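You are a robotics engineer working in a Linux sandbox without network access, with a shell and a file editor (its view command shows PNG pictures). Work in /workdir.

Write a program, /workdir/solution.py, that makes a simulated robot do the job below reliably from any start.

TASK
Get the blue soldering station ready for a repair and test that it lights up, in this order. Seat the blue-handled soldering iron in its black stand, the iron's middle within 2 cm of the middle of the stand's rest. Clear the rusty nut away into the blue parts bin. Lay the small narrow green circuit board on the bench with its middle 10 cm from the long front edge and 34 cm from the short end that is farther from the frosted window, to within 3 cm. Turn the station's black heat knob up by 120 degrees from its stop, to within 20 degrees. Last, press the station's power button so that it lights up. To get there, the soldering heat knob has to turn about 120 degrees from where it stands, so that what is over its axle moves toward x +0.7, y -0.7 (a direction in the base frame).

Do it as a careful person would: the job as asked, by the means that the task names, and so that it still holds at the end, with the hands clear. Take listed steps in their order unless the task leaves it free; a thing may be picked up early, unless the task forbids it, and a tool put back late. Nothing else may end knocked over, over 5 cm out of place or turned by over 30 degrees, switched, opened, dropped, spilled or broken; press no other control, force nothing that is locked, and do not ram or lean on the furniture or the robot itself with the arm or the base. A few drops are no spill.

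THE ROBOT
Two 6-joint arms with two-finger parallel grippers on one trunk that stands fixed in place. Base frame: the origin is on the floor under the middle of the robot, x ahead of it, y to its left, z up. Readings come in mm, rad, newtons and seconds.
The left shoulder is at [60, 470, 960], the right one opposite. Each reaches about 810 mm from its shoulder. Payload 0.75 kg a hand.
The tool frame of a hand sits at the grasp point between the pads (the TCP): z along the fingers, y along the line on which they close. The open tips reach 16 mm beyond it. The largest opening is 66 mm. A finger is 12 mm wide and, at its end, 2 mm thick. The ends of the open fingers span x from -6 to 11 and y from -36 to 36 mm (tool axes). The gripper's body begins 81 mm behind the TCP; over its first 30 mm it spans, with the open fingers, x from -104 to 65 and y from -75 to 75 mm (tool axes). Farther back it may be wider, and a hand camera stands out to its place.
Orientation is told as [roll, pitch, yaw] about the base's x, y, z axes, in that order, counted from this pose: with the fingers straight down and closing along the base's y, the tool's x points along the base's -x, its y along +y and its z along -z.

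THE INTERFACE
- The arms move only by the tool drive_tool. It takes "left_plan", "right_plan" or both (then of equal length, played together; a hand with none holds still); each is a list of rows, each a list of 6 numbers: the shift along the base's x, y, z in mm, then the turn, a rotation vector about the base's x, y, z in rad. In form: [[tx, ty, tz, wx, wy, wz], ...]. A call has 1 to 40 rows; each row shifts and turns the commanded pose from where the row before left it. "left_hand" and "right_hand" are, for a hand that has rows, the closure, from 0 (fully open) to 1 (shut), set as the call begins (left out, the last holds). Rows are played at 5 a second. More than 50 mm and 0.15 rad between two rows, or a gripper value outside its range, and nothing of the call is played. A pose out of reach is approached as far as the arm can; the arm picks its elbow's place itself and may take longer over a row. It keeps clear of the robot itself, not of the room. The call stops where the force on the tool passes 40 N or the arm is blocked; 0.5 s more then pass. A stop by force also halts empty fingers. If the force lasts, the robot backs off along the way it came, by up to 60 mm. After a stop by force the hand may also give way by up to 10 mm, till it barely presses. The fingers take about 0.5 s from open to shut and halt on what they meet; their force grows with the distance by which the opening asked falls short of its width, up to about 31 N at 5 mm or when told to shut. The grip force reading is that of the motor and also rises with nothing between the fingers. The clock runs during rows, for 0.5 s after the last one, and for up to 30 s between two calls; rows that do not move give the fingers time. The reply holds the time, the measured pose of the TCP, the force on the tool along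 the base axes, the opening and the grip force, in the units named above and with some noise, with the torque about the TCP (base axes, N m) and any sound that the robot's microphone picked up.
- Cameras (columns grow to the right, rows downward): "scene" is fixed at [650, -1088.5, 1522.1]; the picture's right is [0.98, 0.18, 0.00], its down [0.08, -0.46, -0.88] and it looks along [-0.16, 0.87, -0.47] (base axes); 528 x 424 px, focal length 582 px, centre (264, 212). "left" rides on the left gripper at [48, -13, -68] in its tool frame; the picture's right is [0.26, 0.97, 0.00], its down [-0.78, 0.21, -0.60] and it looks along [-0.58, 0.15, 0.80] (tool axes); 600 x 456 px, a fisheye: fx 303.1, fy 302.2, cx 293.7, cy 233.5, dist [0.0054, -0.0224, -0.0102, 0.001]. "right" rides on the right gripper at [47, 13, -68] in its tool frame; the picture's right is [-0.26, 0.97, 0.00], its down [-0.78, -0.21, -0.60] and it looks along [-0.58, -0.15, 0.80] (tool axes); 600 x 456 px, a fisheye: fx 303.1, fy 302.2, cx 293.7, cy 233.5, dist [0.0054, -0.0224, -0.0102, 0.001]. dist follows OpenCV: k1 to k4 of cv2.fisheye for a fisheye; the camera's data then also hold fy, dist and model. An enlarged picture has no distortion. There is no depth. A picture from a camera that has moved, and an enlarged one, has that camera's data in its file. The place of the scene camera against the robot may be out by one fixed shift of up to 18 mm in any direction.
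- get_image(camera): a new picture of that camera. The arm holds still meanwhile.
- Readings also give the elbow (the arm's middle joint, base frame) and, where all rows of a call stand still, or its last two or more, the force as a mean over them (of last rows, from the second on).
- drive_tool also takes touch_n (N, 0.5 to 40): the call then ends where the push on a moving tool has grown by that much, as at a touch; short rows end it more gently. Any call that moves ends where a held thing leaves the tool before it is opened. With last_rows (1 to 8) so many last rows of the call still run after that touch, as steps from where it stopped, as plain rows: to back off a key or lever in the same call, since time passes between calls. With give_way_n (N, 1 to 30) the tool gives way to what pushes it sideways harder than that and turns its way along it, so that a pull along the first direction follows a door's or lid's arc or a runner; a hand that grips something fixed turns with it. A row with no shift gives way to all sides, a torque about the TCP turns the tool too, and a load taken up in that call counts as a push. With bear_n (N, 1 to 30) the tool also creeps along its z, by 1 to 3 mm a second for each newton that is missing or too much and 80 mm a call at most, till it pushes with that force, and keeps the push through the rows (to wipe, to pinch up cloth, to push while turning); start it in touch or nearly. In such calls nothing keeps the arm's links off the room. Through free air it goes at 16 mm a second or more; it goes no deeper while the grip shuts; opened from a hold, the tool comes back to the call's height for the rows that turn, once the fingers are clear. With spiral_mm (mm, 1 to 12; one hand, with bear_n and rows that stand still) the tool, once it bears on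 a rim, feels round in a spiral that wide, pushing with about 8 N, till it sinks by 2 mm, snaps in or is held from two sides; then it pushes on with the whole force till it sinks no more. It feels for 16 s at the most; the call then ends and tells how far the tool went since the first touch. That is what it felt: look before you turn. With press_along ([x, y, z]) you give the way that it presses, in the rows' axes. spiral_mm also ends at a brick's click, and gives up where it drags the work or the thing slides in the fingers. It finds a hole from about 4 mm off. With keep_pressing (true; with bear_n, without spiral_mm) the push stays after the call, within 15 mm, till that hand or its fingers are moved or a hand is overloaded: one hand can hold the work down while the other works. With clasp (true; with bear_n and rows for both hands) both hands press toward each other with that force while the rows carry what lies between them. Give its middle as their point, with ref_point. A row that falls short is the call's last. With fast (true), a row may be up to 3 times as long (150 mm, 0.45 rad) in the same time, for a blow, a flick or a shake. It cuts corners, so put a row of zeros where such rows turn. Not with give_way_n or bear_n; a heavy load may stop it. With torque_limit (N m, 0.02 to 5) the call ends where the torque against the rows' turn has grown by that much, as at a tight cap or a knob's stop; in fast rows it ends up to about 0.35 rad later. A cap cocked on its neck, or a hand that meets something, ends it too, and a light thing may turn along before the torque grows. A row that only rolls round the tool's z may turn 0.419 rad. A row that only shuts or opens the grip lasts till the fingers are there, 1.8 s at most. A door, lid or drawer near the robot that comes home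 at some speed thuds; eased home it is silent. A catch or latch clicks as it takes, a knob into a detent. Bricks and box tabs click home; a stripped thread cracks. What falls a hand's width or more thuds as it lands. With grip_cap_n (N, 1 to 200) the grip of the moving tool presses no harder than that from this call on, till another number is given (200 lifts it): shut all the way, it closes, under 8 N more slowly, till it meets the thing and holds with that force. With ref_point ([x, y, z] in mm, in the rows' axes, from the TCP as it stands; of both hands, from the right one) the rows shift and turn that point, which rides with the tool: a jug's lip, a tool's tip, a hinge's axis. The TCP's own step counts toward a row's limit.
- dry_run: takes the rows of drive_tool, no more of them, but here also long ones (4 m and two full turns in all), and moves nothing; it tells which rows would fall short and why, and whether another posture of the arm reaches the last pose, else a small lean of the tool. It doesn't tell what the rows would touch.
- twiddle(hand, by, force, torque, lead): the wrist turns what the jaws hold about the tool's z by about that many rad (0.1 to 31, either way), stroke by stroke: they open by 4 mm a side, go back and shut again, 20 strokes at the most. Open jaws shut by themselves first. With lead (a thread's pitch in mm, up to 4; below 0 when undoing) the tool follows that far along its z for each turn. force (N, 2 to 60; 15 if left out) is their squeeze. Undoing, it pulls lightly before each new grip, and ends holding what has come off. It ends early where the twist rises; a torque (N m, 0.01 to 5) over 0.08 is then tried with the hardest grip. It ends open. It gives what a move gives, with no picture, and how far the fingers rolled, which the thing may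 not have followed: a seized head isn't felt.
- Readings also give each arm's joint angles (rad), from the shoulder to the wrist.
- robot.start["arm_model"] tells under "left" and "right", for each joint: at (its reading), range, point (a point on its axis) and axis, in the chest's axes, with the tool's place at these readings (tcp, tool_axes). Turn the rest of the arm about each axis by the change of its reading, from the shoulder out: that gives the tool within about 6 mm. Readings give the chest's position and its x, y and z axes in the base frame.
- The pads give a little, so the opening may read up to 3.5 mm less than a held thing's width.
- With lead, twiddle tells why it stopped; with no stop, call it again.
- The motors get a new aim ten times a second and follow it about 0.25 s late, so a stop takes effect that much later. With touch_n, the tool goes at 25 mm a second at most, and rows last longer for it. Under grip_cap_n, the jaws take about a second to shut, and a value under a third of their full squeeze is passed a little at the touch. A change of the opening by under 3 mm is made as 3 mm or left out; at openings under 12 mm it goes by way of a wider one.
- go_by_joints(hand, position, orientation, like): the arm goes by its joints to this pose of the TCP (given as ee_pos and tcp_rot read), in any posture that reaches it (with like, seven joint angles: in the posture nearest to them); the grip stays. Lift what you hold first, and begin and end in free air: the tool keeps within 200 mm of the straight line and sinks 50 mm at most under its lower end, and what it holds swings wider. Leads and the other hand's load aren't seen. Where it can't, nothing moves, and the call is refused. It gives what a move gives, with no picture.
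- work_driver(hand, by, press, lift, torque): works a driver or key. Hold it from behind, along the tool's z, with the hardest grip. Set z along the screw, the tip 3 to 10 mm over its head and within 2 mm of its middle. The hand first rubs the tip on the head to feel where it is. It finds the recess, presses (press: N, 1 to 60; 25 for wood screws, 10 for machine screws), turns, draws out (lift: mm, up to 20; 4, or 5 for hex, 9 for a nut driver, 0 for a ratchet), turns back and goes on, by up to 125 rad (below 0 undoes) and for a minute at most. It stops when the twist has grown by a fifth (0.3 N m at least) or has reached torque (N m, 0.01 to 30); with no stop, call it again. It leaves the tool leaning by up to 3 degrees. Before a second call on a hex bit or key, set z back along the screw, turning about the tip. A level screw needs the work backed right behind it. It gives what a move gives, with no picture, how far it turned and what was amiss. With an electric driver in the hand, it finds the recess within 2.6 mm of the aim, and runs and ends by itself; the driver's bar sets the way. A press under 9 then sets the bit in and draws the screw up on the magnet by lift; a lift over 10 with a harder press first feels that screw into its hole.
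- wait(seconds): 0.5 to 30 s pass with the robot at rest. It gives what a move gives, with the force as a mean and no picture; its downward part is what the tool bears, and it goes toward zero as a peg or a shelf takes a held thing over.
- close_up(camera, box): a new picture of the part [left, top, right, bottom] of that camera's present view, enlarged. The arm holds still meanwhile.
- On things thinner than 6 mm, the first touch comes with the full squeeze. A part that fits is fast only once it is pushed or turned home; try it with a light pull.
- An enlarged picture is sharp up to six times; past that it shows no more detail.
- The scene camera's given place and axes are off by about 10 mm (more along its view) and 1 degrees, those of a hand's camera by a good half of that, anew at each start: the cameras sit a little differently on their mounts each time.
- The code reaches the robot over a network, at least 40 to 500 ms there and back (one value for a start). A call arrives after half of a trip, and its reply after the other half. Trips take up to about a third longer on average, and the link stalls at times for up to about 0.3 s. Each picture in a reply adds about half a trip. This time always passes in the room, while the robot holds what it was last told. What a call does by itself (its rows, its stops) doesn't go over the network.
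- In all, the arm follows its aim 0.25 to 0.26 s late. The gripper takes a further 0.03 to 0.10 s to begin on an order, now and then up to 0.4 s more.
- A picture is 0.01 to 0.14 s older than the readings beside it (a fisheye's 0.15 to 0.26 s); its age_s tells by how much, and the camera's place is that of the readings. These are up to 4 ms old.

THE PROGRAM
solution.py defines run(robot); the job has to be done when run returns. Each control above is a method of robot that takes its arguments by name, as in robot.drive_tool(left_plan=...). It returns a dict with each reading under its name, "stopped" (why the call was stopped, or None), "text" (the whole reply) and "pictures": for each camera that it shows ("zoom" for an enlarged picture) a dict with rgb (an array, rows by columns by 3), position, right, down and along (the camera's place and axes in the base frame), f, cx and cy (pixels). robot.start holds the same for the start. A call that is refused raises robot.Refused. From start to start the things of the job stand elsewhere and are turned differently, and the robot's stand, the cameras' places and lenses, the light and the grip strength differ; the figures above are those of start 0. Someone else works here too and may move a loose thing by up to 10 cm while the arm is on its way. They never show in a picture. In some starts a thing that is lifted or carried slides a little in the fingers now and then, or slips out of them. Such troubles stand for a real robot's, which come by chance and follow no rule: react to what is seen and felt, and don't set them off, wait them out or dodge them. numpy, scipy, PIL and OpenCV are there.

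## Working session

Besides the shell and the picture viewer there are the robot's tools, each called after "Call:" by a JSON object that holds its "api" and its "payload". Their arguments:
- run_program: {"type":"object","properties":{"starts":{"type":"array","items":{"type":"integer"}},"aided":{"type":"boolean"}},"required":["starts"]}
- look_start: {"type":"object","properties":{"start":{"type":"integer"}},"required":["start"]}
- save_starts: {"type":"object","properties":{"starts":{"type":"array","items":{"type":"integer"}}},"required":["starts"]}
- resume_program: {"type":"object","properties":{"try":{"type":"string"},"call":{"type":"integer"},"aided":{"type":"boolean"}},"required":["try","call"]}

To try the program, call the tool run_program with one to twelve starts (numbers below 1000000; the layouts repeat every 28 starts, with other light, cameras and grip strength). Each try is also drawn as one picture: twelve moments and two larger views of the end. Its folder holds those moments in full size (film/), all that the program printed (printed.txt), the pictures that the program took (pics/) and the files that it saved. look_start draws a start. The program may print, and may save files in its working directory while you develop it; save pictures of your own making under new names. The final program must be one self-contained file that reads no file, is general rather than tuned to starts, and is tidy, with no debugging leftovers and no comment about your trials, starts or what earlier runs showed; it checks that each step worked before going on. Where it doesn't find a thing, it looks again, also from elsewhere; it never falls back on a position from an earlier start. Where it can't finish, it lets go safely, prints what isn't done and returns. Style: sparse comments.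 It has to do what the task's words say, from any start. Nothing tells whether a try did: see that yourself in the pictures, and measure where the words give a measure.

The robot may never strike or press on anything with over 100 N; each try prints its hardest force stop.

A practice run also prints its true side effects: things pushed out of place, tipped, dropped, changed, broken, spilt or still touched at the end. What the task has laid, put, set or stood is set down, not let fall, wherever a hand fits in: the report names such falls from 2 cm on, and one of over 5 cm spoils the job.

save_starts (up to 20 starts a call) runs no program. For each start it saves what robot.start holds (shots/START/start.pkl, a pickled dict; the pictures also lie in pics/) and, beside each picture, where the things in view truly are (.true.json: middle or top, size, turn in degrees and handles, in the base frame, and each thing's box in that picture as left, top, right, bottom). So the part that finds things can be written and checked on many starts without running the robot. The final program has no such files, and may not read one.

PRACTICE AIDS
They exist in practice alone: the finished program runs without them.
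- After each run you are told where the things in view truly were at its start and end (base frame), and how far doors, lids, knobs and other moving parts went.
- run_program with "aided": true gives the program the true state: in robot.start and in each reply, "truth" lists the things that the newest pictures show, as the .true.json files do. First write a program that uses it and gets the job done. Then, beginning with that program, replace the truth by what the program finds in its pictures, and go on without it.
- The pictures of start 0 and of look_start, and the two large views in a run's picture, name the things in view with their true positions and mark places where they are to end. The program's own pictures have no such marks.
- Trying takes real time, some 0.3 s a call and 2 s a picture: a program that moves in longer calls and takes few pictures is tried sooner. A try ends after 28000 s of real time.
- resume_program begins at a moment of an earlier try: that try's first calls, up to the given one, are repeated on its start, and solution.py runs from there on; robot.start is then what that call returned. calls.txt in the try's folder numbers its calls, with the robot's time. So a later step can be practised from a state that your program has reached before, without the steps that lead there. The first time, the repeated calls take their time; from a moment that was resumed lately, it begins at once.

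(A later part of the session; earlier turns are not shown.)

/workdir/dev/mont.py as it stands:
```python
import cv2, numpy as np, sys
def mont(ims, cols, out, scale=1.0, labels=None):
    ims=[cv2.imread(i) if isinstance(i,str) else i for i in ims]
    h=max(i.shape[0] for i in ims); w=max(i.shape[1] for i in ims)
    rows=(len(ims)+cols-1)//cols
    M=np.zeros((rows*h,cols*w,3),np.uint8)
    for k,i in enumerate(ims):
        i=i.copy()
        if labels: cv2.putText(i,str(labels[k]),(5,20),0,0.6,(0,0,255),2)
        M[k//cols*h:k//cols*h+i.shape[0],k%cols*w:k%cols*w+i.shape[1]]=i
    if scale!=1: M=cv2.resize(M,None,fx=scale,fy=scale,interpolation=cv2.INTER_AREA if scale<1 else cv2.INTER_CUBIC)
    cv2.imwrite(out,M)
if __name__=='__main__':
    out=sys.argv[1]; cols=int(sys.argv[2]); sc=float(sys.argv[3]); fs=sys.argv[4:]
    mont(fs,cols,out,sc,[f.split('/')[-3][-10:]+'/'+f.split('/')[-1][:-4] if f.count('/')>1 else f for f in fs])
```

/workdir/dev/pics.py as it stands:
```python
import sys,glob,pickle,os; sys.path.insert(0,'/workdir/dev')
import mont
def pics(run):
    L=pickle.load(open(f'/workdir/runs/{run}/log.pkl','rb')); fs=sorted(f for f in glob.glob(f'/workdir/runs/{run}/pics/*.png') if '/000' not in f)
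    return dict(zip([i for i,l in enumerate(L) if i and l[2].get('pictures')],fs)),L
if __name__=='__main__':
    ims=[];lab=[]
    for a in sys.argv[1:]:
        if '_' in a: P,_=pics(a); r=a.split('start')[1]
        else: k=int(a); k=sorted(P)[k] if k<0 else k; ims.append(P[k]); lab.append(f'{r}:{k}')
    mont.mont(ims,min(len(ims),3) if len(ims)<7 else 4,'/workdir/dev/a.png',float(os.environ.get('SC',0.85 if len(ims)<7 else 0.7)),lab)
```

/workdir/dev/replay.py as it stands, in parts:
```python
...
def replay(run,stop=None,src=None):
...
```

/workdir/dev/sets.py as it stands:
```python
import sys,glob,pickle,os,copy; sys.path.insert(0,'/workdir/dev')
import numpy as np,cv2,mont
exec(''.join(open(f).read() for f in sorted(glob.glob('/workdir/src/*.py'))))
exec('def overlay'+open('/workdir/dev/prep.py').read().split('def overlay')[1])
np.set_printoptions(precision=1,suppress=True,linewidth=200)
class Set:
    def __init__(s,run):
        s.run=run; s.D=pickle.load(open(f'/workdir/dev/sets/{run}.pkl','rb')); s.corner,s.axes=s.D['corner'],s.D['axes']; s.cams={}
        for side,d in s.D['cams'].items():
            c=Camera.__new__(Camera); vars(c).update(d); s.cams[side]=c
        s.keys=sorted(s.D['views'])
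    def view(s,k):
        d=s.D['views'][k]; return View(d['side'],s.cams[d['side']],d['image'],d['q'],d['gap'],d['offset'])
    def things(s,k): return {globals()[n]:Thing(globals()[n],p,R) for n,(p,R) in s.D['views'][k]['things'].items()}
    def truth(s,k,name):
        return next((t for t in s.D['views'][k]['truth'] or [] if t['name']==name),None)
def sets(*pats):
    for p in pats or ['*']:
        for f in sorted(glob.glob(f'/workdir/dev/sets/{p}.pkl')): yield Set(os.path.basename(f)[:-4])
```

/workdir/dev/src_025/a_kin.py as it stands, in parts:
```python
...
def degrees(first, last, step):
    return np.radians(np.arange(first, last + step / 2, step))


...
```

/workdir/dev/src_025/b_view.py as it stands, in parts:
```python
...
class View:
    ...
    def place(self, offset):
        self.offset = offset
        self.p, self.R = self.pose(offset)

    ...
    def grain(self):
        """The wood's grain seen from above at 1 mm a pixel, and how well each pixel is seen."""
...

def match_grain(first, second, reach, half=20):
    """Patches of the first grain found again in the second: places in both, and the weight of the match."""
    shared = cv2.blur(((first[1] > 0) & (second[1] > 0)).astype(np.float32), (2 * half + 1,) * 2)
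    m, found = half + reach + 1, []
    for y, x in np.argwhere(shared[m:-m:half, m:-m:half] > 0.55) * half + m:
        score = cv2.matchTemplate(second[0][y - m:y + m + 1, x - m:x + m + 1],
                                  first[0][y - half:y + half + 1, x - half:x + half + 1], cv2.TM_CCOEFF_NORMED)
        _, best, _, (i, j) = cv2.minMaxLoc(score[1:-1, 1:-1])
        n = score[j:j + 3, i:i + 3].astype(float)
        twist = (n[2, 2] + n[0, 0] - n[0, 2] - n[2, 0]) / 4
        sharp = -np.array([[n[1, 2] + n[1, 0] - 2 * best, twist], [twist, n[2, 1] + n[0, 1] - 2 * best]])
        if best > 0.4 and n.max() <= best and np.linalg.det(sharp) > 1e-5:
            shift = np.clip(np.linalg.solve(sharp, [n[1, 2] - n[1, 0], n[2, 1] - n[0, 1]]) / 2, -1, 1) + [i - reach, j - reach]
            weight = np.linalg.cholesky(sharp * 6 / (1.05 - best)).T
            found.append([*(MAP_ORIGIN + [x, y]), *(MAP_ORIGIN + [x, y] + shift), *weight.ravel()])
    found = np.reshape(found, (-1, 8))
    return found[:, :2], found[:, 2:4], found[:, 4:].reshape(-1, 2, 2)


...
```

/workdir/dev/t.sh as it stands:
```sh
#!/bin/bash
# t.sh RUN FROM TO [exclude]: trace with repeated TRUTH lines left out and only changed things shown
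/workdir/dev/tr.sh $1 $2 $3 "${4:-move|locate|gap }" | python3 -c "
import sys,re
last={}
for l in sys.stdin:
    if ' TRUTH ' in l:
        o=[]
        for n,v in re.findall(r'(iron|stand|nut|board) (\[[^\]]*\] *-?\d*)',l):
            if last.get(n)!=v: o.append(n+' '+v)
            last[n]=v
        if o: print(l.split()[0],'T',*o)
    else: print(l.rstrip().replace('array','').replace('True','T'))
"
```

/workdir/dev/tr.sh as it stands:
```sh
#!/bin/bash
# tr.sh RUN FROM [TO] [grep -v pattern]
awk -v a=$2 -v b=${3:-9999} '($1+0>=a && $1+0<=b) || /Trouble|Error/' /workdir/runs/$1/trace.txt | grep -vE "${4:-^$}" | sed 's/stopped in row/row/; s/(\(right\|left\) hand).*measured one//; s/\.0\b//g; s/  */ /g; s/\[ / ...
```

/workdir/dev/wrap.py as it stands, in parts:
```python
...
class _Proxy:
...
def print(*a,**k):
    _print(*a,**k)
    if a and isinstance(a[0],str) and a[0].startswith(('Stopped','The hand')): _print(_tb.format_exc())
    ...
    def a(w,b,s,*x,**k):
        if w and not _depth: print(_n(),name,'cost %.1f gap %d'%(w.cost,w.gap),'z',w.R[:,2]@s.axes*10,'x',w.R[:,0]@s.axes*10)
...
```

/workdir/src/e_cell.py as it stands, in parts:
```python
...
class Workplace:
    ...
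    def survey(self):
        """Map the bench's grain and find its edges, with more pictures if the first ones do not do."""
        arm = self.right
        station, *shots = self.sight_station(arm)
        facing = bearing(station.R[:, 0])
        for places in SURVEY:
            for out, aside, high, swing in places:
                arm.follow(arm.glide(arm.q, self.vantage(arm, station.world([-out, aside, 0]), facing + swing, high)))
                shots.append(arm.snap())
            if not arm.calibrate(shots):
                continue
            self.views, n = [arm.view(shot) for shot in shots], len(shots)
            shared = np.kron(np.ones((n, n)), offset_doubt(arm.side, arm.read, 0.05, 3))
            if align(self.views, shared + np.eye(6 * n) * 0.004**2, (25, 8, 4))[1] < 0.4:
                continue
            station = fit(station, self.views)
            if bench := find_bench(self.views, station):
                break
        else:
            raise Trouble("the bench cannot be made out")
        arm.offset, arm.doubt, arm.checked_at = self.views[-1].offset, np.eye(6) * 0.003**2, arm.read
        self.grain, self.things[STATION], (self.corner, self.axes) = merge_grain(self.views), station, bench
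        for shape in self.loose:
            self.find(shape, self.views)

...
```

View /workdir/dev/a.png

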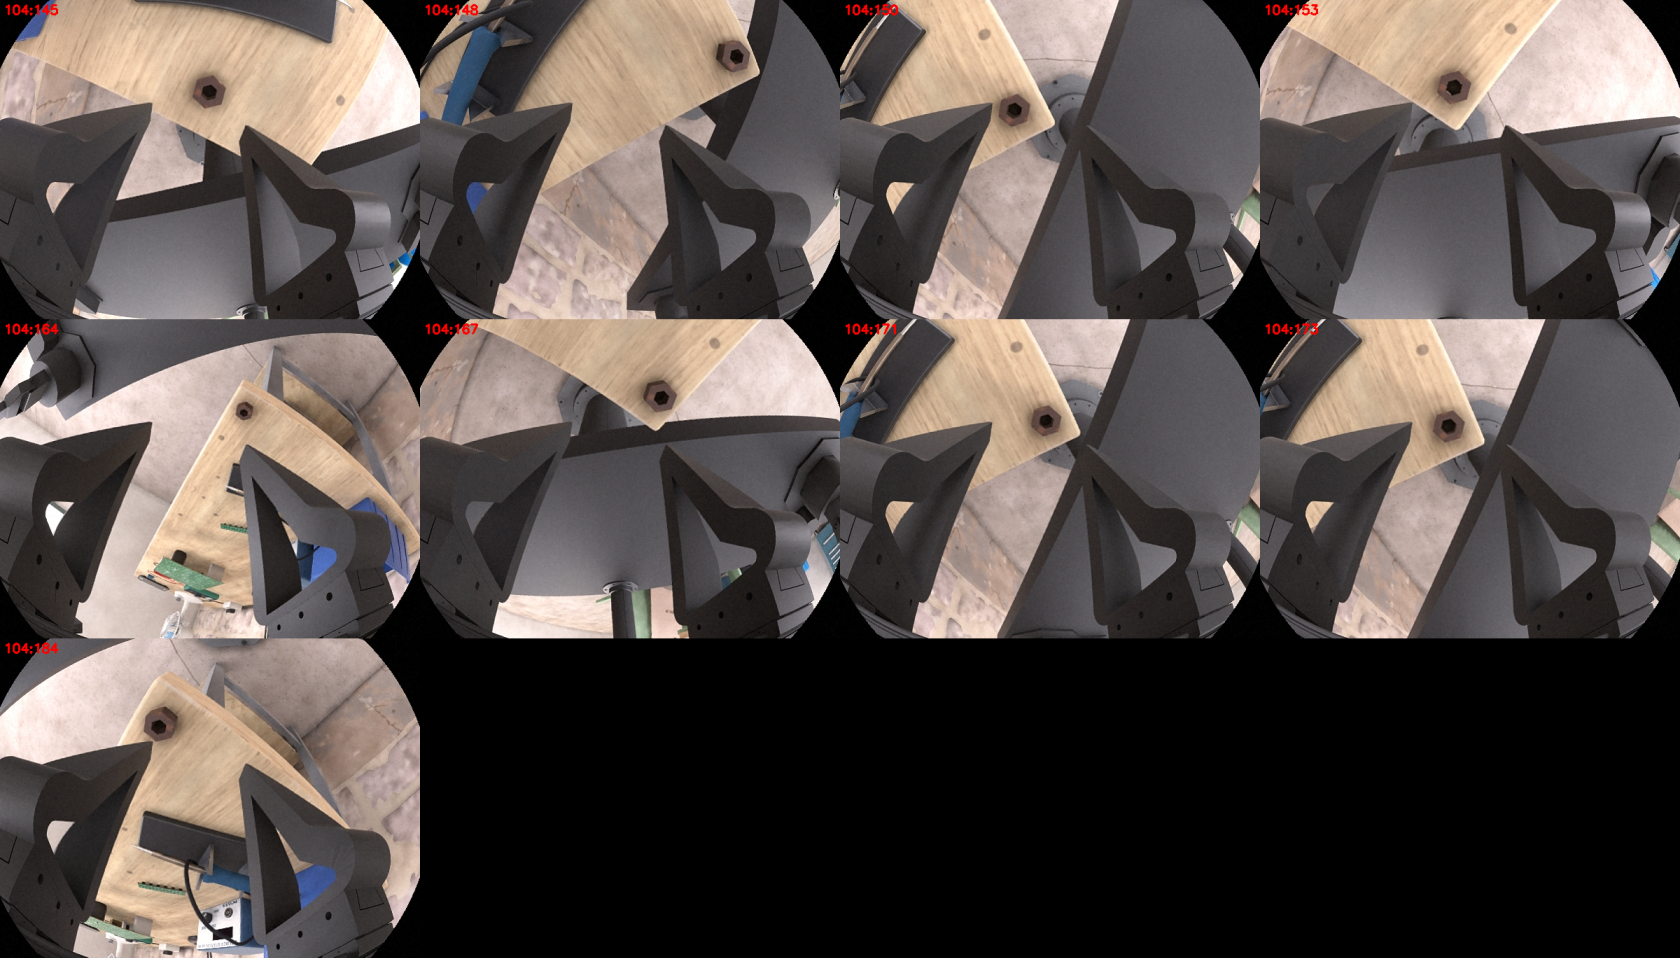

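```bash
cd /workdir; grep -n "locate left" runs/027_start104/trace.txt | head -5; sed -n 1,24p runs/027_start104/trace.txt | cut -c1-200; cat dev/replay.py; sed -n 1,95p src/b_view.py
```

```text
21:19 locate left True jump [ -0.6 -14.5 -19.3] [-3.3 -1.9 -1.3]
22:19 locate left True jump [-5.2  3.   0.5] [0.3 2.  0.1]
254:145 locate left False jump [0. 0. 0.] [0. 0. 0.]
259:148 locate left True jump [ 6.5 15.9 -0.4] [ 4.  -1.7  0.6]
264:150 locate left True jump [-1.  -5.7  1.8] [-0.4 -0.3 -0.3]
3 TRUTH ldering iron [509.0, -286.0, 911.0] -45.0 [893.0, 929.0] iron stand [452.0, -35.0, 931.0] 135.0  rusty nut [429.0, 44.0, 906.0] -124.0 [900.0, 912.0] ircuit board [285.0, -60.0, 903.0] 45.0 [9
4   move right 10 calls 1 at [ 490. -292. 1095.] err [0.7 0.2 0.4] F [-20.  -8. -11.] gap 65.9 
5 TRUTH ldering iron [509.0, -286.0, 911.0] -45.0 [893.0, 929.0] iron stand [452.0, -35.0, 931.0] 135.0  rusty nut [429.0, 44.0, 906.0] -124.0 [900.0, 912.0] ircuit board [285.0, -60.0, 903.0] 45.0 [9
6   move right 7 calls 1 at [ 484. -170. 1077.] err [0.1 1.7 0.1] F [-20. -16. -12.] gap 65.9 
7 TRUTH ldering iron [509.0, -286.0, 911.0] -45.0 [893.0, 929.0] iron stand [452.0, -35.0, 931.0] 135.0  rusty nut [429.0, 44.0, 906.0] -124.0 [900.0, 912.0] ircuit board [285.0, -60.0, 903.0] 45.0 [9
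8   move right 8 calls 1 at [ 344. -139. 1090.] err [-0.7  0.7  0.5] F [11. 12.  4.] gap 65.9 
9 TRUTH ldering iron [509.0, -286.0, 911.0] -45.0 [893.0, 929.0] iron stand [452.0, -35.0, 931.0] 135.0  rusty nut [429.0, 44.0, 906.0] -124.0 [900.0, 912.0] ircuit board [285.0, -60.0, 903.0] 45.0 [9
10   move right 5 calls 1 at [ 335.  -48. 1078.] err [1.1 1.7 0.5] F [-14. -22. -12.] gap 65.9 
11 TRUTH ldering iron [509.0, -286.0, 911.0] -45.0 [893.0, 929.0] iron stand [452.0, -35.0, 931.0] 135.0  rusty nut [429.0, 44.0, 906.0] -124.0 [900.0, 912.0] ircuit board [285.0, -60.0, 903.0] 45.0 [
11 find bin True [ 98.9 384.1  62. ] yaw 90 q 0.97 seen 0.96 moved None
11 find stand True [122.5 198.9  31. ] yaw -90 q 1.02 seen 1.00 moved None
11 find iron True [338.4  60.3  11. ] yaw 1 q 0.81 seen 1.00 moved None
11 find nut True [ 50.1 237.4   6. ] yaw 194 q 0.61 seen 1.00 moved None
11 find circuit board True [22.3 61.4  3.5] yaw 90 q 0.91 seen 1.00 moved None
12   move right 23 calls 1 at [ 349. -423. 1145.] err [-0.9 -0.4 -0.4] F [12.  3.  6.] gap 65.9 
15 TRUTH ldering iron [509.0, -286.0, 911.0] -45.0 [893.0, 929.0] iron stand [452.0, -35.0, 931.0] 135.0  rusty nut [429.0, 44.0, 906.0] -124.0 [900.0, 912.0] ircuit board [285.0, -60.0, 903.0] 45.0 [
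16   move left 9 calls 1 at [ 366.   93. 1102.] err [-0.7  0.2 -0.3] F [-11.  15.  -9.] gap 65.9 
17 TRUTH ldering iron [509.0, -286.0, 911.0] -45.0 [893.0, 929.0] iron stand [452.0, -35.0, 931.0] 135.0  rusty nut [429.0, 44.0, 906.0] -124.0 [900.0, 912.0] ircuit board [285.0, -60.0, 903.0] 45.0 [
18   move left 7 calls 1 at [ 306.   -8. 1074.] err [ 0.6 -0.4 -1.9] F [-10.  19.  -8.] gap 65.9 
19 TRUTH ldering iron [509.0, -286.0, 911.0] -45.0 [893.0, 929.0] iron stand [452.0, -35.0, 931.0] 135.0  rusty nut [429.0, 44.0, 906.0] -124.0 [900.0, 912.0] ircuit board [285.0, -60.0, 903.0] 45.0 [
19 locate left True jump [ -0.6 -14.5 -19.3] [-3.3 -1.9 -1.3]
19 locate left True jump [-5.2  3.   0.5] [0.3 2.  0.1]
19 ##### make_room
19 ##### scan
"""Offline replay of a run with the sources given (default: the run's own solution.py). Keeps a snapshot per picture."""
import sys,glob,pickle,re,os,copy,time; sys.path.insert(0,'/workdir/dev')
import numpy as np, cv2, mont
class End(Exception): pass
def load(run):
    d=glob.glob(f'/workdir/runs/{run}')[0]; L=pickle.load(open(d+'/log.pkl','rb'))
    files=sorted(f for f in glob.glob(d+'/pics/*.png') if not os.path.basename(f).startswith('000'))
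    for k,p in L[0][2]['pictures'].items(): p['rgb']=cv2.imread(f'{d}/pics/000_{k}.png')[...,::-1].copy()
    it=iter(files)
    for n,k,o in L[1:]:
        for c,p in o.get('pictures',{}).items(): p['rgb']=cv2.imread(next(it))[...,::-1].copy()
    return d,L
class Fake:
    class Refused(Exception): pass
    def __init__(s,L,stop=None): s.L=L; s.i=0; s.start=L[0][2]; s.stop=min(stop or len(L),len(L)); s.before=lambda i:None
    def __getattr__(s,name):
        def call(**k):
            s.before(s.i); s.i+=1
            if s.i>=s.stop or s.L[s.i][0]!=name: raise End(s.i)
            if 'refused' in s.L[s.i][2]: raise s.Refused(s.L[s.i][2]['refused'])
            return s.L[s.i][2]
        return call
def replay(run,stop=None,src=None):
    d,L=load(run); code=open(d+'/solution.py').read().split('# ===== practice')[0] if src is None else ''.join(open(f).read() for f in sorted(glob.glob('/workdir/src/*.py')))
    full=open(d+'/solution.py').read()
    if '\ndef _run(' in full: code+='\n_Done=KeyError\n_n=_say=lambda *a:0\ndef run('+full.split('\ndef _run(')[1]
    N={}; exec(code,N); exec('def overlay'+open('/workdir/dev/prep.py').read().split('def overlay')[1],N)
    R=Fake(L,stop); jobs=[]; snaps={}; init=N['Job'].__init__
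    def i2(s,r): init(s,r); jobs.append(s)
    N['Job'].__init__=i2
    vinit=N['View'].__init__; views={}
    def v2(s,*a,**k):
        vinit(s,*a,**k)
        for i in range(R.i,0,-1):
            if any(p['rgb'] is s.image for p in L[i][2].get('pictures',{}).values()): views[i]=s; break
    N['View'].__init__=v2
    def before(i):
        j=jobs[0]; th=dict(j.things)
        for a in (j.left,j.right):
            if a.load is not None: p,Rr=a.pose; th[a.load.shape]=N['Thing'](a.load.shape,p+Rr@a.load.p,Rr@a.load.R)
        snaps[i]=(th,None if j.lead is None else np.array(j.lead.data),{a.side:(a.q.copy(),a.gap) for a in (j.left,j.right)})
    R.before=before
    try: N['run'](R)
    except End: pass
    except N['Trouble'] as e: print('Trouble',e)
    before(R.i)
    return N,jobs[0],views,snaps,L
if __name__=='__main__':
    # replay.py RUN [first last] : overlays
    a=[int(x) for x in sys.argv[2:]] or [12,999]
    N,job,views,snaps,L=replay(sys.argv[1],stop=None if a[-1]>900 else max(a)+2)
    keys=[k for k in sorted(views) if (a[0]<=k<=a[1] if len(a)==2 else k in a)][:12]; ims=[]
    for k in keys:
        th,lead,_=snaps[max(k,min(i for i in snaps if len(snaps[i][0])>1))]; im=N['overlay'](views[k],list(th.values()))
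        if lead is not None and os.environ.get('LEAD'):
            for p in views[k].pixel(lead[::3]): cv2.circle(im,tuple(map(int,p)),1,(0,255,255),-1)
        ims.append(im)
    mont.mont(ims,min(3,len(ims)) if len(ims)<10 else 4,'/workdir/dev/a.png',float(os.environ.get('SC',0.85 if len(ims)<7 else 0.7)),keys)


# ---------------------------------------------------------------- cameras

# Cross-sections of a finger in the tool frame: z, x from, x to, y from, y to (y counted from the pad).
FINGER = np.array([[16, -0.4, 9.5, 0, 1.5], [-32, -17, 18.5, 4.2, 23.4], [-52, -27, 27.5, 6, 26], [-70, -27, 27, 7.5, 26]])
FINGERTIP = np.array([[15.1, 14.5, -14], [9.5, 0.2, 16], [-0.4, 0, 16], [-10.6, 2.6, -14]])
MAP_ORIGIN, MAP_SIZE = np.array([120.0, -620.0]), (800, 900)


def blur(image, sigma):
    return cv2.GaussianBlur(np.asarray(image, np.float32), (0, 0), sigma)


def morph(mask, op, size):
    kernel = cv2.getStructuringElement(cv2.MORPH_ELLIPSE, (size, size))
    return cv2.morphologyEx(mask.astype(np.uint8), op, kernel) > 0


def wire(corners, n=5):
    """Points along all lines between the corners, since a fisheye bends them."""
    return np.concatenate([np.linspace(a, b, n) for a, b in itertools.combinations(np.asarray(corners, float), 2)])


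class Camera:
    """A hand's fisheye: its lens, its place on the hand and the colour in which it sees the bench."""

    def __init__(self, picture, tool):
        self.f = np.array([picture["f"], picture["fy"]])
        self.centre = np.array([picture["cx"], picture["cy"]])
        self.angle = np.linspace(0, 1.45, 300)
        self.radius = self.angle * np.polyval([*picture["dist"][::-1], 1], self.angle**2)
        height, width = picture["rgb"].shape[:2]
        grid = np.dstack(np.meshgrid(np.arange(width), np.arange(height)))
        self.disc = np.linalg.norm((grid - self.centre) / self.f, axis=2) < 1.02
        axes = Rotation.from_matrix(np.c_[picture["right"], picture["down"], picture["along"]]).as_matrix()
        self.p, self.R = tool[1].T @ (picture["position"] - tool[0]), tool[1].T @ axes
        self.tint = None

    def pixel(self, X):
        r = np.hypot(X[..., 0], X[..., 1]) + 1e-9
        scale = np.interp(np.arctan2(r, X[..., 2]), self.angle, self.radius, right=4) / r
        return self.centre + self.f * X[..., :2] * scale[..., None]

    def ray(self, pixel):
        xy = (pixel - self.centre) / self.f
        r = np.linalg.norm(xy, axis=-1, keepdims=True) + 1e-9
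        angle = np.interp(r, self.radius, self.angle)
        return np.concatenate([np.sin(angle) * xy / r, np.cos(angle)], -1)

    def calibrate(self, images, gap):
        """Fit the mount to the open fingers, the only thing that is dark in all the images."""
        light = np.max([blur(image.max(2), 0.7) for image in images], 0)
        level = (np.percentile(light[100:330, 100:500], 10) + np.median(light[100:200, 200:400])) / 2
        dark = np.zeros(light.shape, np.uint8)
        dark[40:330, 60:540] = morph(light < level, cv2.MORPH_OPEN, 3)[40:330, 60:540]
        contours = sorted(cv2.findContours(dark, cv2.RETR_EXTERNAL, cv2.CHAIN_APPROX_NONE)[0], key=cv2.contourArea)[-2:]
        tips = []
        for contour, s in zip(sorted((c[:, 0] for c in contours), key=lambda c: c[:, 0].mean()), (-1, 1)):
            apex = contour[np.argmax(contour @ [-s, -0.9])]
            model = (FINGERTIP + [0, gap / 2, 0]) * [1, s, 1]
            model = np.array([np.interp(np.linspace(0, 3, 10), range(4), axis) for axis in model.T]).T
            tips.append((contour[np.linalg.norm(contour - apex, axis=1) < 62], model))

        def mount(x):
            return self.p + x[:3], Rotation.from_rotvec(x[3:] / 100).as_matrix() @ self.R

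        def misfit(x):
            p, R = mount(x)
            out = []
            for seen, model in tips:
                line = self.pixel((model - p) @ R)
                step, off = np.diff(line, axis=0), seen[:, None] - line[:-1]
                off = off - np.clip((off * step).sum(-1) / (step**2).sum(-1), 0, 1)[..., None] * step
                signed = np.linalg.norm(off, axis=-1) * np.sign(off[..., 0] * step[:, 1] - off[..., 1] * step[:, 0])
                out.append(signed[np.arange(len(seen)), np.abs(signed).argmin(1)])
            return np.concatenate(out + [x[:3] * 0.6, x[3:] * 3])

        fit = least_squares(misfit, least_squares(misfit, np.zeros(6)).x, loss="soft_l1")
        if len(tips) < 2 or np.median(np.abs(fit.fun)) > 1:
            return False
        self.p, self.R = mount(fit.x)
        return True

    def learn_tint(self, images):
        rgb = np.concatenate([blur(image, 1.5)[self.disc][::7] for image in images]) + 2
        rgb = rgb[rgb[:, 1] > 0.6 * np.percentile(rgb[:, 1], 90)]
        chroma = np.log(rgb[:, [0, 2]] / rgb[:, [1]])
        warmth = chroma[:, 0] - chroma[:, 1]
        self.tint = np.median(chroma[warmth > np.percentile(warmth, 75)], 0)
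        for _ in range(5):
            self.tint = np.median(chroma[np.linalg.norm(chroma - self.tint, axis=1) < 0.08], 0)

    def fingers(self, gap):
        mask = np.zeros(self.disc.shape, np.uint8)
```

```bash
cd /workdir; for r in runs/02[5-7]_*; do echo $r L $(grep -c "locate left False" $r/trace.txt)/$(grep -c "locate left" $r/trace.txt) R $(grep -c "locate right False" $r/trace.txt)/$(grep -c "locate right" $r/trace.txt); done
```

```text
runs/025_start117 L 2/6 R 0/56
runs/025_start64 L 1/4 R 0/75
runs/025_start67 L 1/4 R 0/65
runs/025_start70 L 1/4 R 0/47
runs/025_start73 L 1/4 R 0/69
runs/025_start76 L 2/6 R 0/71
runs/025_start78 L 1/4 R 0/55
runs/025_start80 L 1/5 R 0/55
runs/025_start84 L 1/5 R 0/63
runs/025_start87 L 0/4 R 0/64
runs/025_start89 L 2/6 R 0/55
runs/025_start93 L 1/5 R 0/63
runs/026_start57 L 1/6 R 0/71
runs/026_start58 L 1/4 R 0/73
runs/026_start60 L 1/4 R 0/47
runs/026_start62 L 0/2 R 0/77
runs/026_start63 L 1/4 R 0/56
runs/026_start66 L 0/4 R 0/54
runs/026_start68 L 1/4 R 0/48
runs/026_start69 L 1/4 R 0/56
runs/026_start71 L 1/4 R 0/56
runs/026_start72 L 3/14 R 0/75
runs/026_start74 L 1/4 R 0/57
runs/026_start75 L 1/6 R 0/64
runs/027_start104 L 4/12 R 0/39
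runs/027_start108 L 1/4 R 0/55
runs/027_start115 L 0/4 R 0/97
runs/027_start118 L 3/12 R 0/62
runs/027_start146 L 1/4 R 0/68
runs/027_start77 L 1/4 R 0/63
runs/027_start79 L 1/4 R 0/76
runs/027_start82 L 2/6 R 0/47
runs/027_start83 L 1/4 R 0/71
runs/027_start90 L 1/4 R 0/57
runs/027_start95 L 2/6 R 0/57
runs/027_start96 L 1/4 R 0/83
```

```bash
cd /workdir; cat > dev/p12.py <<'EOF'
import sys; sys.path.insert(0,'/workdir/dev')
from replay import *
N,job,views,snaps,L=replay(sys.argv[1],stop=186)
np.set_printoptions(precision=1,suppress=True,linewidth=200)
ks=sorted(views); print(ks)
right=[k for k in ks if views[k].side=='right']
g0=job.grain
scan=[k for k in right if 19<k<140 and views[k].p[2]>1090]
print(scan)
g1=N['merge_grain']([views[k] for k in right if k<12]+[views[k] for k in scan])
def show(g):
    im=np.clip(128+g[0]*2500,0,255).astype(np.uint8); im[g[1]<=0]=0
    return cv2.resize(im[380:800,60:480][::-1],None,fx=1.5,fy=1.5)
ims=[show(g0),show(g1),show(views[145].grain())]
cv2.imwrite('/workdir/dev/a.png',np.hstack(ims))
off=views[19].offset.copy() if 19 in views else None
for k in (145,148,150,153,164,167,171,173,182,184):
    v=views[k]; o=v.offset.copy(); out=f'{k}'
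    for g in (g0,g1):
        v.place(o); d=N['offset_doubt']('left',v.q,0.03,8)
        cov,ag=N['align']([v],d,(45,12,4),g)
        n=len(N['match_grain'](v.grain(),g,4)[0])
        p,R=N['fk']('left',v.q+v.offset); p0,R0=N['fk']('left',v.q)
        out+=f' | n {n:3d} ag {ag:.2f} dp {p-p0} dr {np.degrees(N["rotvec"](R@R0.T))}'
    print(out)
EOF
python3 dev/p12.py 027_start104
```

```text
Stopped: 148. Not done: nut in the bin, circuit board in its place, heat knob turned up, station switched on.
The hand is not clear: 150.
[3, 5, 7, 9, 11, 17, 19, 23, 25, 27, 29, 31, 33, 36, 45, 47, 49, 51, 53, 55, 58, 64, 71, 73, 75, 77, 79, 81, 85, 91, 99, 101, 103, 105, 107, 109, 112, 117, 119, 121, 130, 132, 134, 136, 138, 140, 145]
[23, 25, 27, 29, 31, 33, 45, 47, 49, 51, 53, 55, 71, 73, 75, 77, 79, 81, 99, 101, 103, 105, 107, 109, 119, 130, 132, 134, 136, 138]
145 | n  29 ag 0.37 dp [ -6.    7.7 -15.9] dr [ 0.3  0.1 -0.2] | n  40 ag 0.44 dp [ -6.1   7.7 -22.5] dr [ 1.4 -0.2 -0.8]Traceback (most recent call last):
  File "/workdir/dev/p12.py", line 18, in <module>
    v=views[k]; o=v.offset.copy(); out=f'{k}'
      ~~~~~^^^
KeyError: 148
```

View /workdir/dev/a.png

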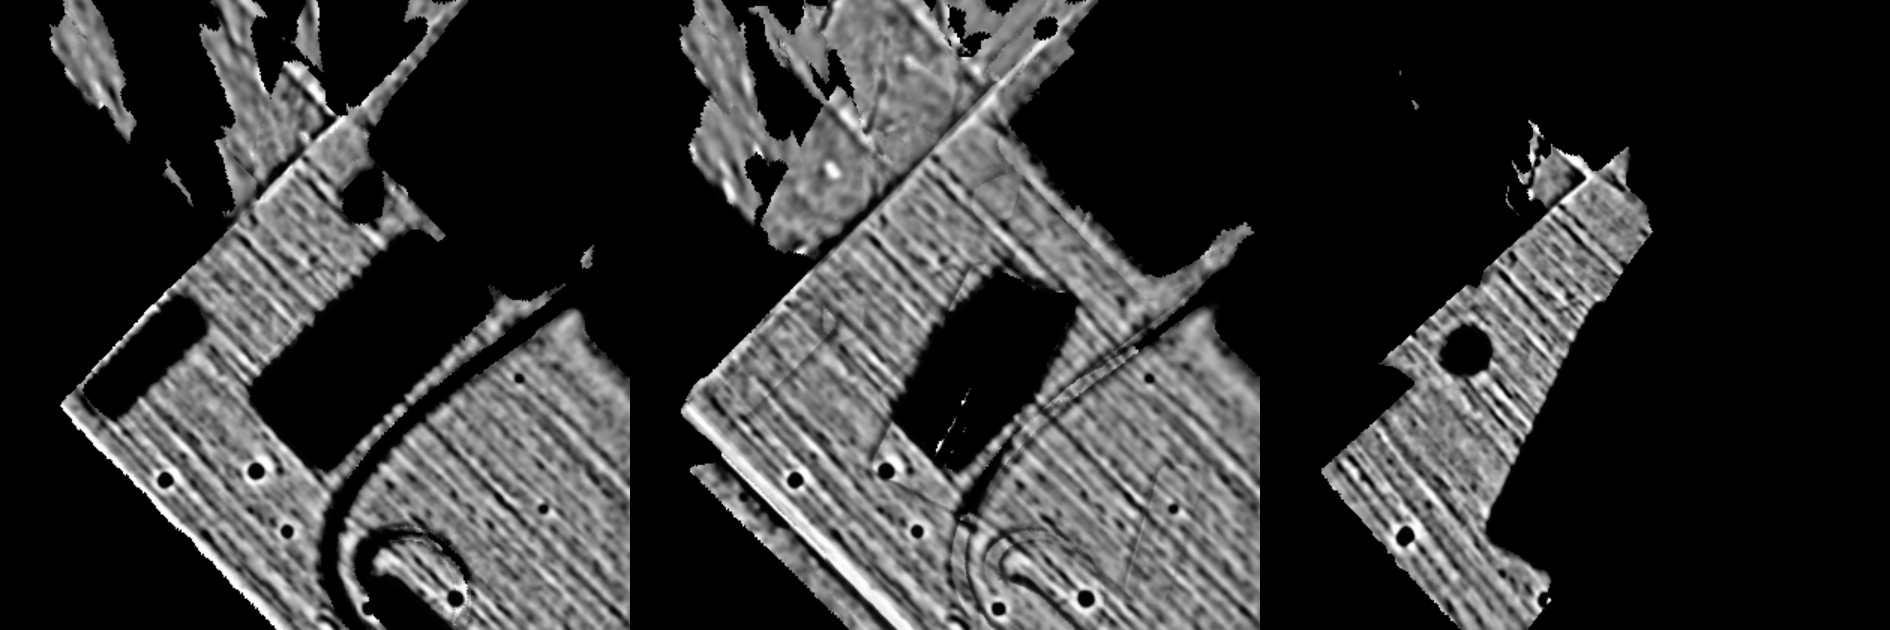

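```bash
cd /workdir; grep -n "#####\|STOP" runs/027_start115/trace.txt | cut -c1-200 | sed -n 10,60p
```

```text
129:82 ##### scan
164:102 ##### free_lead
171:105 ##### hunt stand
187:115 ##### scan
213:128 ##### uncover_board
214:128 ##### bin_nut
246:152 ##### review
247:152 ##### scan
272:166 ##### hunt iron
286:172 ##### scan
310:185 ##### hunt iron
316:187 ##### seat_iron
336:199 ##### hunt stand
348:206 STOP stopped in row 2 (right hand): the force on the tool passed its limit at 54 N (the readings are from after the stop); the commanded pose is now the measured one [[0.2, 1.1, 0.6], [-4.2, -
353:209 ##### scan
387:229 ##### free_lead
394:232 ##### hunt stand
410:242 ##### scan
435:255 ##### lay_board
456:268 ##### review
457:268 ##### scan
482:281 ##### turn_knob
517:303 ##### review
518:303 ##### scan
543:316 ##### switch_on
567:333 ##### review
568:333 ##### scan
```

View /workdir/runs/027_start115/film.png

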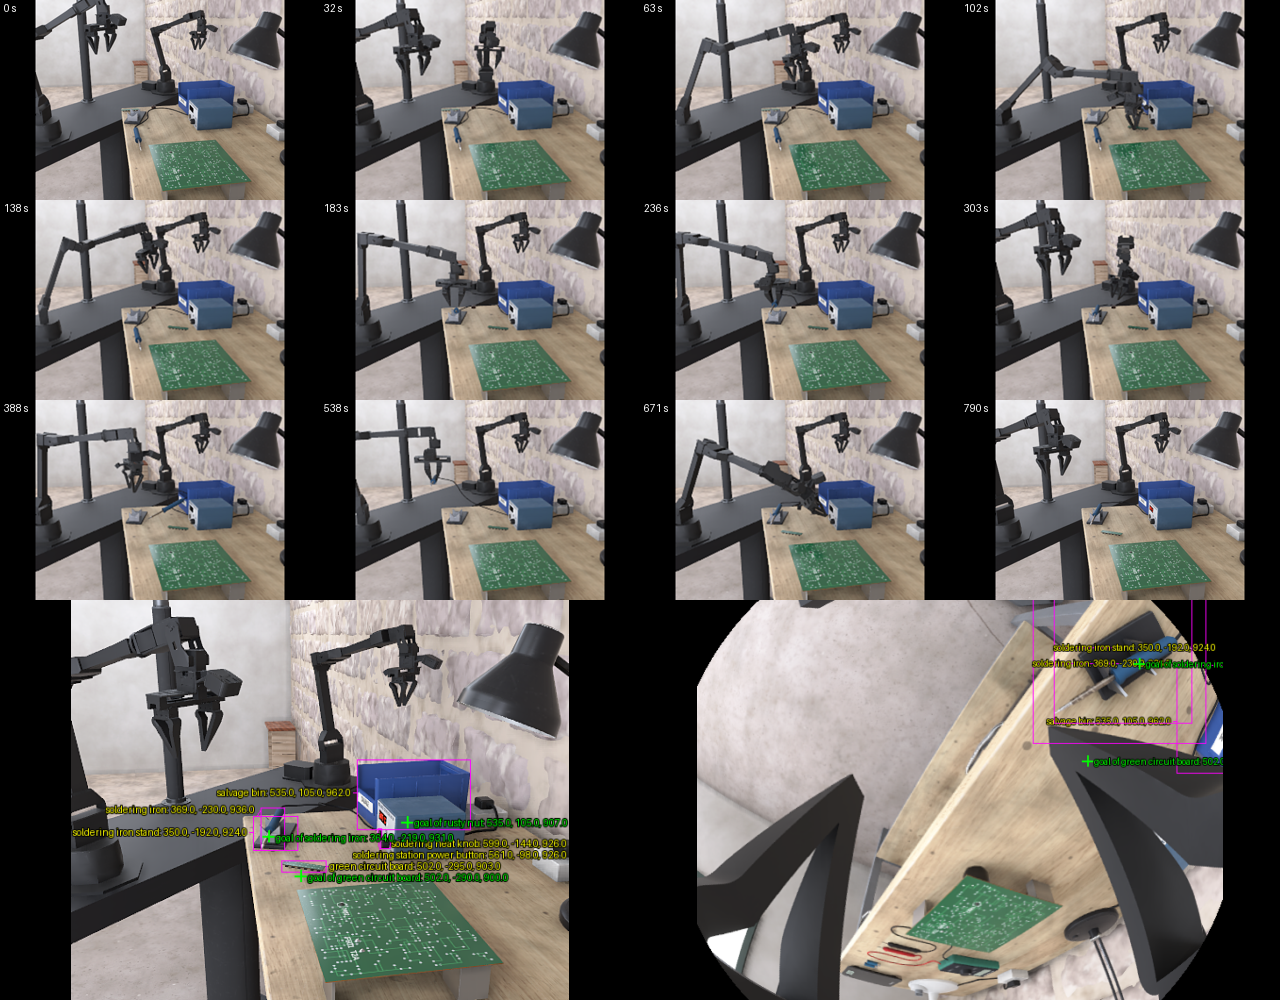

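```bash
cd /workdir; dev/t.sh 027_start115 112 160 'xxxx' | cut -c1-200; python3 dev/pics.py 027_start115 119 121 123 133 139 141
```

```text
112 move R 6 calls 2 at [363 -222 942] err [2.1 0.8 3.2] F [6 2 19] gap 17
113 move R 6 at [366 -230 940] err [0.6 3.1 1.7] F [13 12 3] gap 16.8
114 gap 36 -> 35.9 0.1
115 move R 6 at [365 -237 983] err [-0.7 1.3 -0.7] F [-0 0 -10] gap 35.9
115 ##### scan
116 gap 66 -> 65.9 0
117 move R 31 at [315 -272 1100] err [0.7 1 -0.2] F [0 0 -10] gap 65.9
118 T iron [368,-229,940] -57 stand [360,-220,931] 27 nut [321,-32,906] -148 board [560,-193,903] 18
118 locate R T [1.3 1.7 -1.1] [0.6 -0.2 0.1]
119 move R 12 at [195 -150 1097] err [2.6 0.2 -2.9] F [-4 -14 -10] gap 65.9
120 locate R T [0.6 -0.5 -0.5] [-0.1 -0.3 -0 ]
121 move R 10 at [313 -126 1099] err [1.4 1 -1.4] F [-13 -17 -13] gap 65.9
122 locate R T [-1.3 0.4 1.2] [0.1 0.3 -0 ]
123 move R 11 at [417 -197 1149] err [-0.3 -0.9 0.3] F [-19 -14 -17] gap 65.9
124 locate R T [-0.6 0.3 -0.1] [0.2 0.3 -0 ]
125 move R 22 at [433 -144 1096] err [1.1 1.7 -1.5] F [-2 -3 1] gap 65.9
126 locate R T [0.7 -1.4 -0.2] [-0.3 -0.6 0.1]
127 move R 12 at [309 -34 1099] err [1.6 -0.7 1.1] F [14 24 13] gap 65.9
128 locate R T [0.3 -0.7 0.6] [-0 -0.1 -0 ]
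128 find bin T [83 402.2 62 ] yaw -86 q 0.85 seen 1.00 moved [0 -0.5 0 ]
128 find stand T [188 53.4 31 ] yaw 162 q 0.82 seen 0.62 moved [1.6 3.2 0 ]
128 find iron T [198.8 51.7 39.2] yaw -12 q 0.95 seen 1.00 moved [0.8 3.1 3 ]
128 find nut T [27.3 156 6 ] yaw -76 q 0.55 seen 1.00 moved [-0.8 -0.8 0 ]
128 find cboard T [309.9 212.4 3.5] yaw 63 q 0.86 seen 1.00 moved [0.2 0.4 0 ]
128 iron_offset [-10.8 -1.6 8.2] strayed 6 ('q 0.95','dir',([-9.9,-1.1,-0.1]))
128 ##### uncover_board
128 ##### bin_nut
128 nut_way cost 3.3 gap 46 z [1.4 -2.4 -9.6] x [4.8 -8.3 2.8]
128 nut_way cost 3.6 gap 39 z [-2 -1.9 -9.6] x [-6.8 -6.8 2.8]
128 nut_way cost 3.3 gap 46 z [1.4 -2.4 -9.6] x [4.8 -8.3 2.8]
129 gap 46 -> 46 0
130 move R 24 at [351 -422 1146] err [1.1 1 0.7] F [14 4 8] gap 65.9
131 move L 36 at [329 -16 959] err [0.5 -2.5 2.5] F [-4 8 1] gap 46
132 locate L T [-0.9 2.6 0.1] [0.1 0.6 -0.1]
132 find nut T [27.7 156.6 6 ] yaw -76 q 0.71 seen 1.00 moved [0.4 0.6 0 ]
133 move L 4 at [327 -21 932] err [0.3 -0.7 1.4] F [1 -1 6] gap 46
134 move L 4 at [326 -26 916] err [0 -1.1 2.6] F [3 -4 7] gap 46
135 gap 0 -> 23.3 23.2
135 snared False near 16 gate 0
136 move L 6 at [329 -15 960] err [0.8 -0.7 0.5] F [2 -4 -8] gap 23.1
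136 bin_way cost 5.4 gap 32 z [4.1 0.3 -9.1] x [-9.1 -0.7 -4.1]
139 move L 43 calls 3 at [566 76 1076] err [-0.9 0.6 -1.4] F [-14 15 -8] gap 23.1
140 T iron [444,-49,947] -135 nut [566,66,1067] 68
140 locate L T [-0.7 -4.7 3.1] [-0.6 -0.5 0.1]
140 load nut was [2.3 0 10.9] now [2.3 0 10.9] turn [0 0 0] q 0.00 KEPT
140 stays T
142 move L 4 calls 2 at [568 77 1038] err [0.6 1.6 -1.2] F [1 0 4] gap 23.1
143 move L 5 at [569 78 995] err [1.9 2.1 0.7] F [-3 3 2] gap 23.1
145 move L 5 calls 2 at [565 75 952] err [-1.7 -0.5 2.3] F [25 -23 4] gap 23.1
146 move L 5 at [566 75 929] err [-0.9 -0.1 2.2] F [-22 15 -1] gap 23.1
147 gap 32 -> 32.1 0
148 move L 3 at [566 76 950] err [-0.9 0.8 0.3] F [26 -21 4] gap 32.1
149 T iron [436,-95,934] -118 nut [568,66,910] 80
149 shows_nut T
150 move L 5 at [567 78 993] err [-0.4 2 -1 ] F [6 -5 -5] gap 32.1
151 move L 5 at [566 76 1043] err [-0.6 -0.1 3.8] F [22 -20 7] gap 32.1
152 move L 4 at [566 76 1078] err [-0.8 0.6 1.4] F [18 -14 5] gap 32.1
152 ##### review
152 ##### scan
153 gap 66 -> 65.9 0
154 move L 25 at [350 424 1144] err [0.3 1.5 -0.7] F [14 -2 8] gap 32.1
155 move R 12 at [316 -272 1100] err [1.6 0.7 -0.4] F [0 1 7] gap 65.9
156 locate R T [1.1 1.8 0.2] [0.3 0.2 0 ]
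157 move R 13 at [195 -151 1098] err [2.3 -0.6 -1.6] F [-5 -13 -6] gap 65.9
158 locate R T [0.7 -0.4 -0.2] [-0.1 -0.2 0 ]
159 move R 10 at [313 -126 1098] err [1.7 0.4 -2.2] F [-12 -15 -12] gap 65.9
160 locate R T [-1.5 0.5 1 ] [0.1 0.3 -0 ]Traceback (most recent call last):
  File "/workdir/dev/pics.py", line 10, in <module>
    else: k=int(a); k=sorted(P)[k] if k<0 else k; ims.append(P[k]); lab.append(f'{r}:{k}')
                                                             ~^^^
KeyError: 119
```

```bash
cd /workdir; cat dev/p9.py | head -40; LEAD=1 SC=1 python3 dev/replay.py 027_start115 120 122 128 132 140 149
```

```text
"""p9.py RUN... : lead before the first lift of the iron and after each seating"""
exec(open('/workdir/dev/sets.py').read())
exec('def plan'+open('/workdir/dev/lead1.py').read().split('def plan')[1].split('if __name__')[0])
import re
ims=[]
for a in sys.argv[1:]:
    run,*most=a.split(':'); S=Set(run); ks=[]; on=False; last=33
    for l in open(f'/workdir/runs/{run}/trace.txt'):
        m=re.match(r'(\d+) find bin True',l)
        if m: last=int(m[1])
        if '##### bin_nut' in l: break
        if 'iron_way cost' in l and not on: on=True; ks=[last]
        m=re.match(r'(\d+) iron_offset \[([^\]]*)\]',l)
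        if m and on:
            if np.linalg.norm([float(x) for x in m[2].split()])<45: ks.append(last)
            elif len(ks)==1: ks=[last]
    for k in ks[:int(most[0]) if most else 2]:
        kk=[x for x in S.keys if x<=k][-(13 if k<36 else 6):]; V=[S.view(x) for x in kk]; T=S.things(kk[-1])
        X=trace_lead(V,S.corner,S.axes,list(T.values())); im=plan(S,T,X,f"{run.replace('start','')} {k}")
        ims.append(im[30:430,30:])
mont.mont(ims,6,'/workdir/dev/a.png',0.6)
Stopped: 151. Not done: nut in the bin, circuit board in its place, heat knob turned up, station switched on.
The hand is not clear: 152.
```

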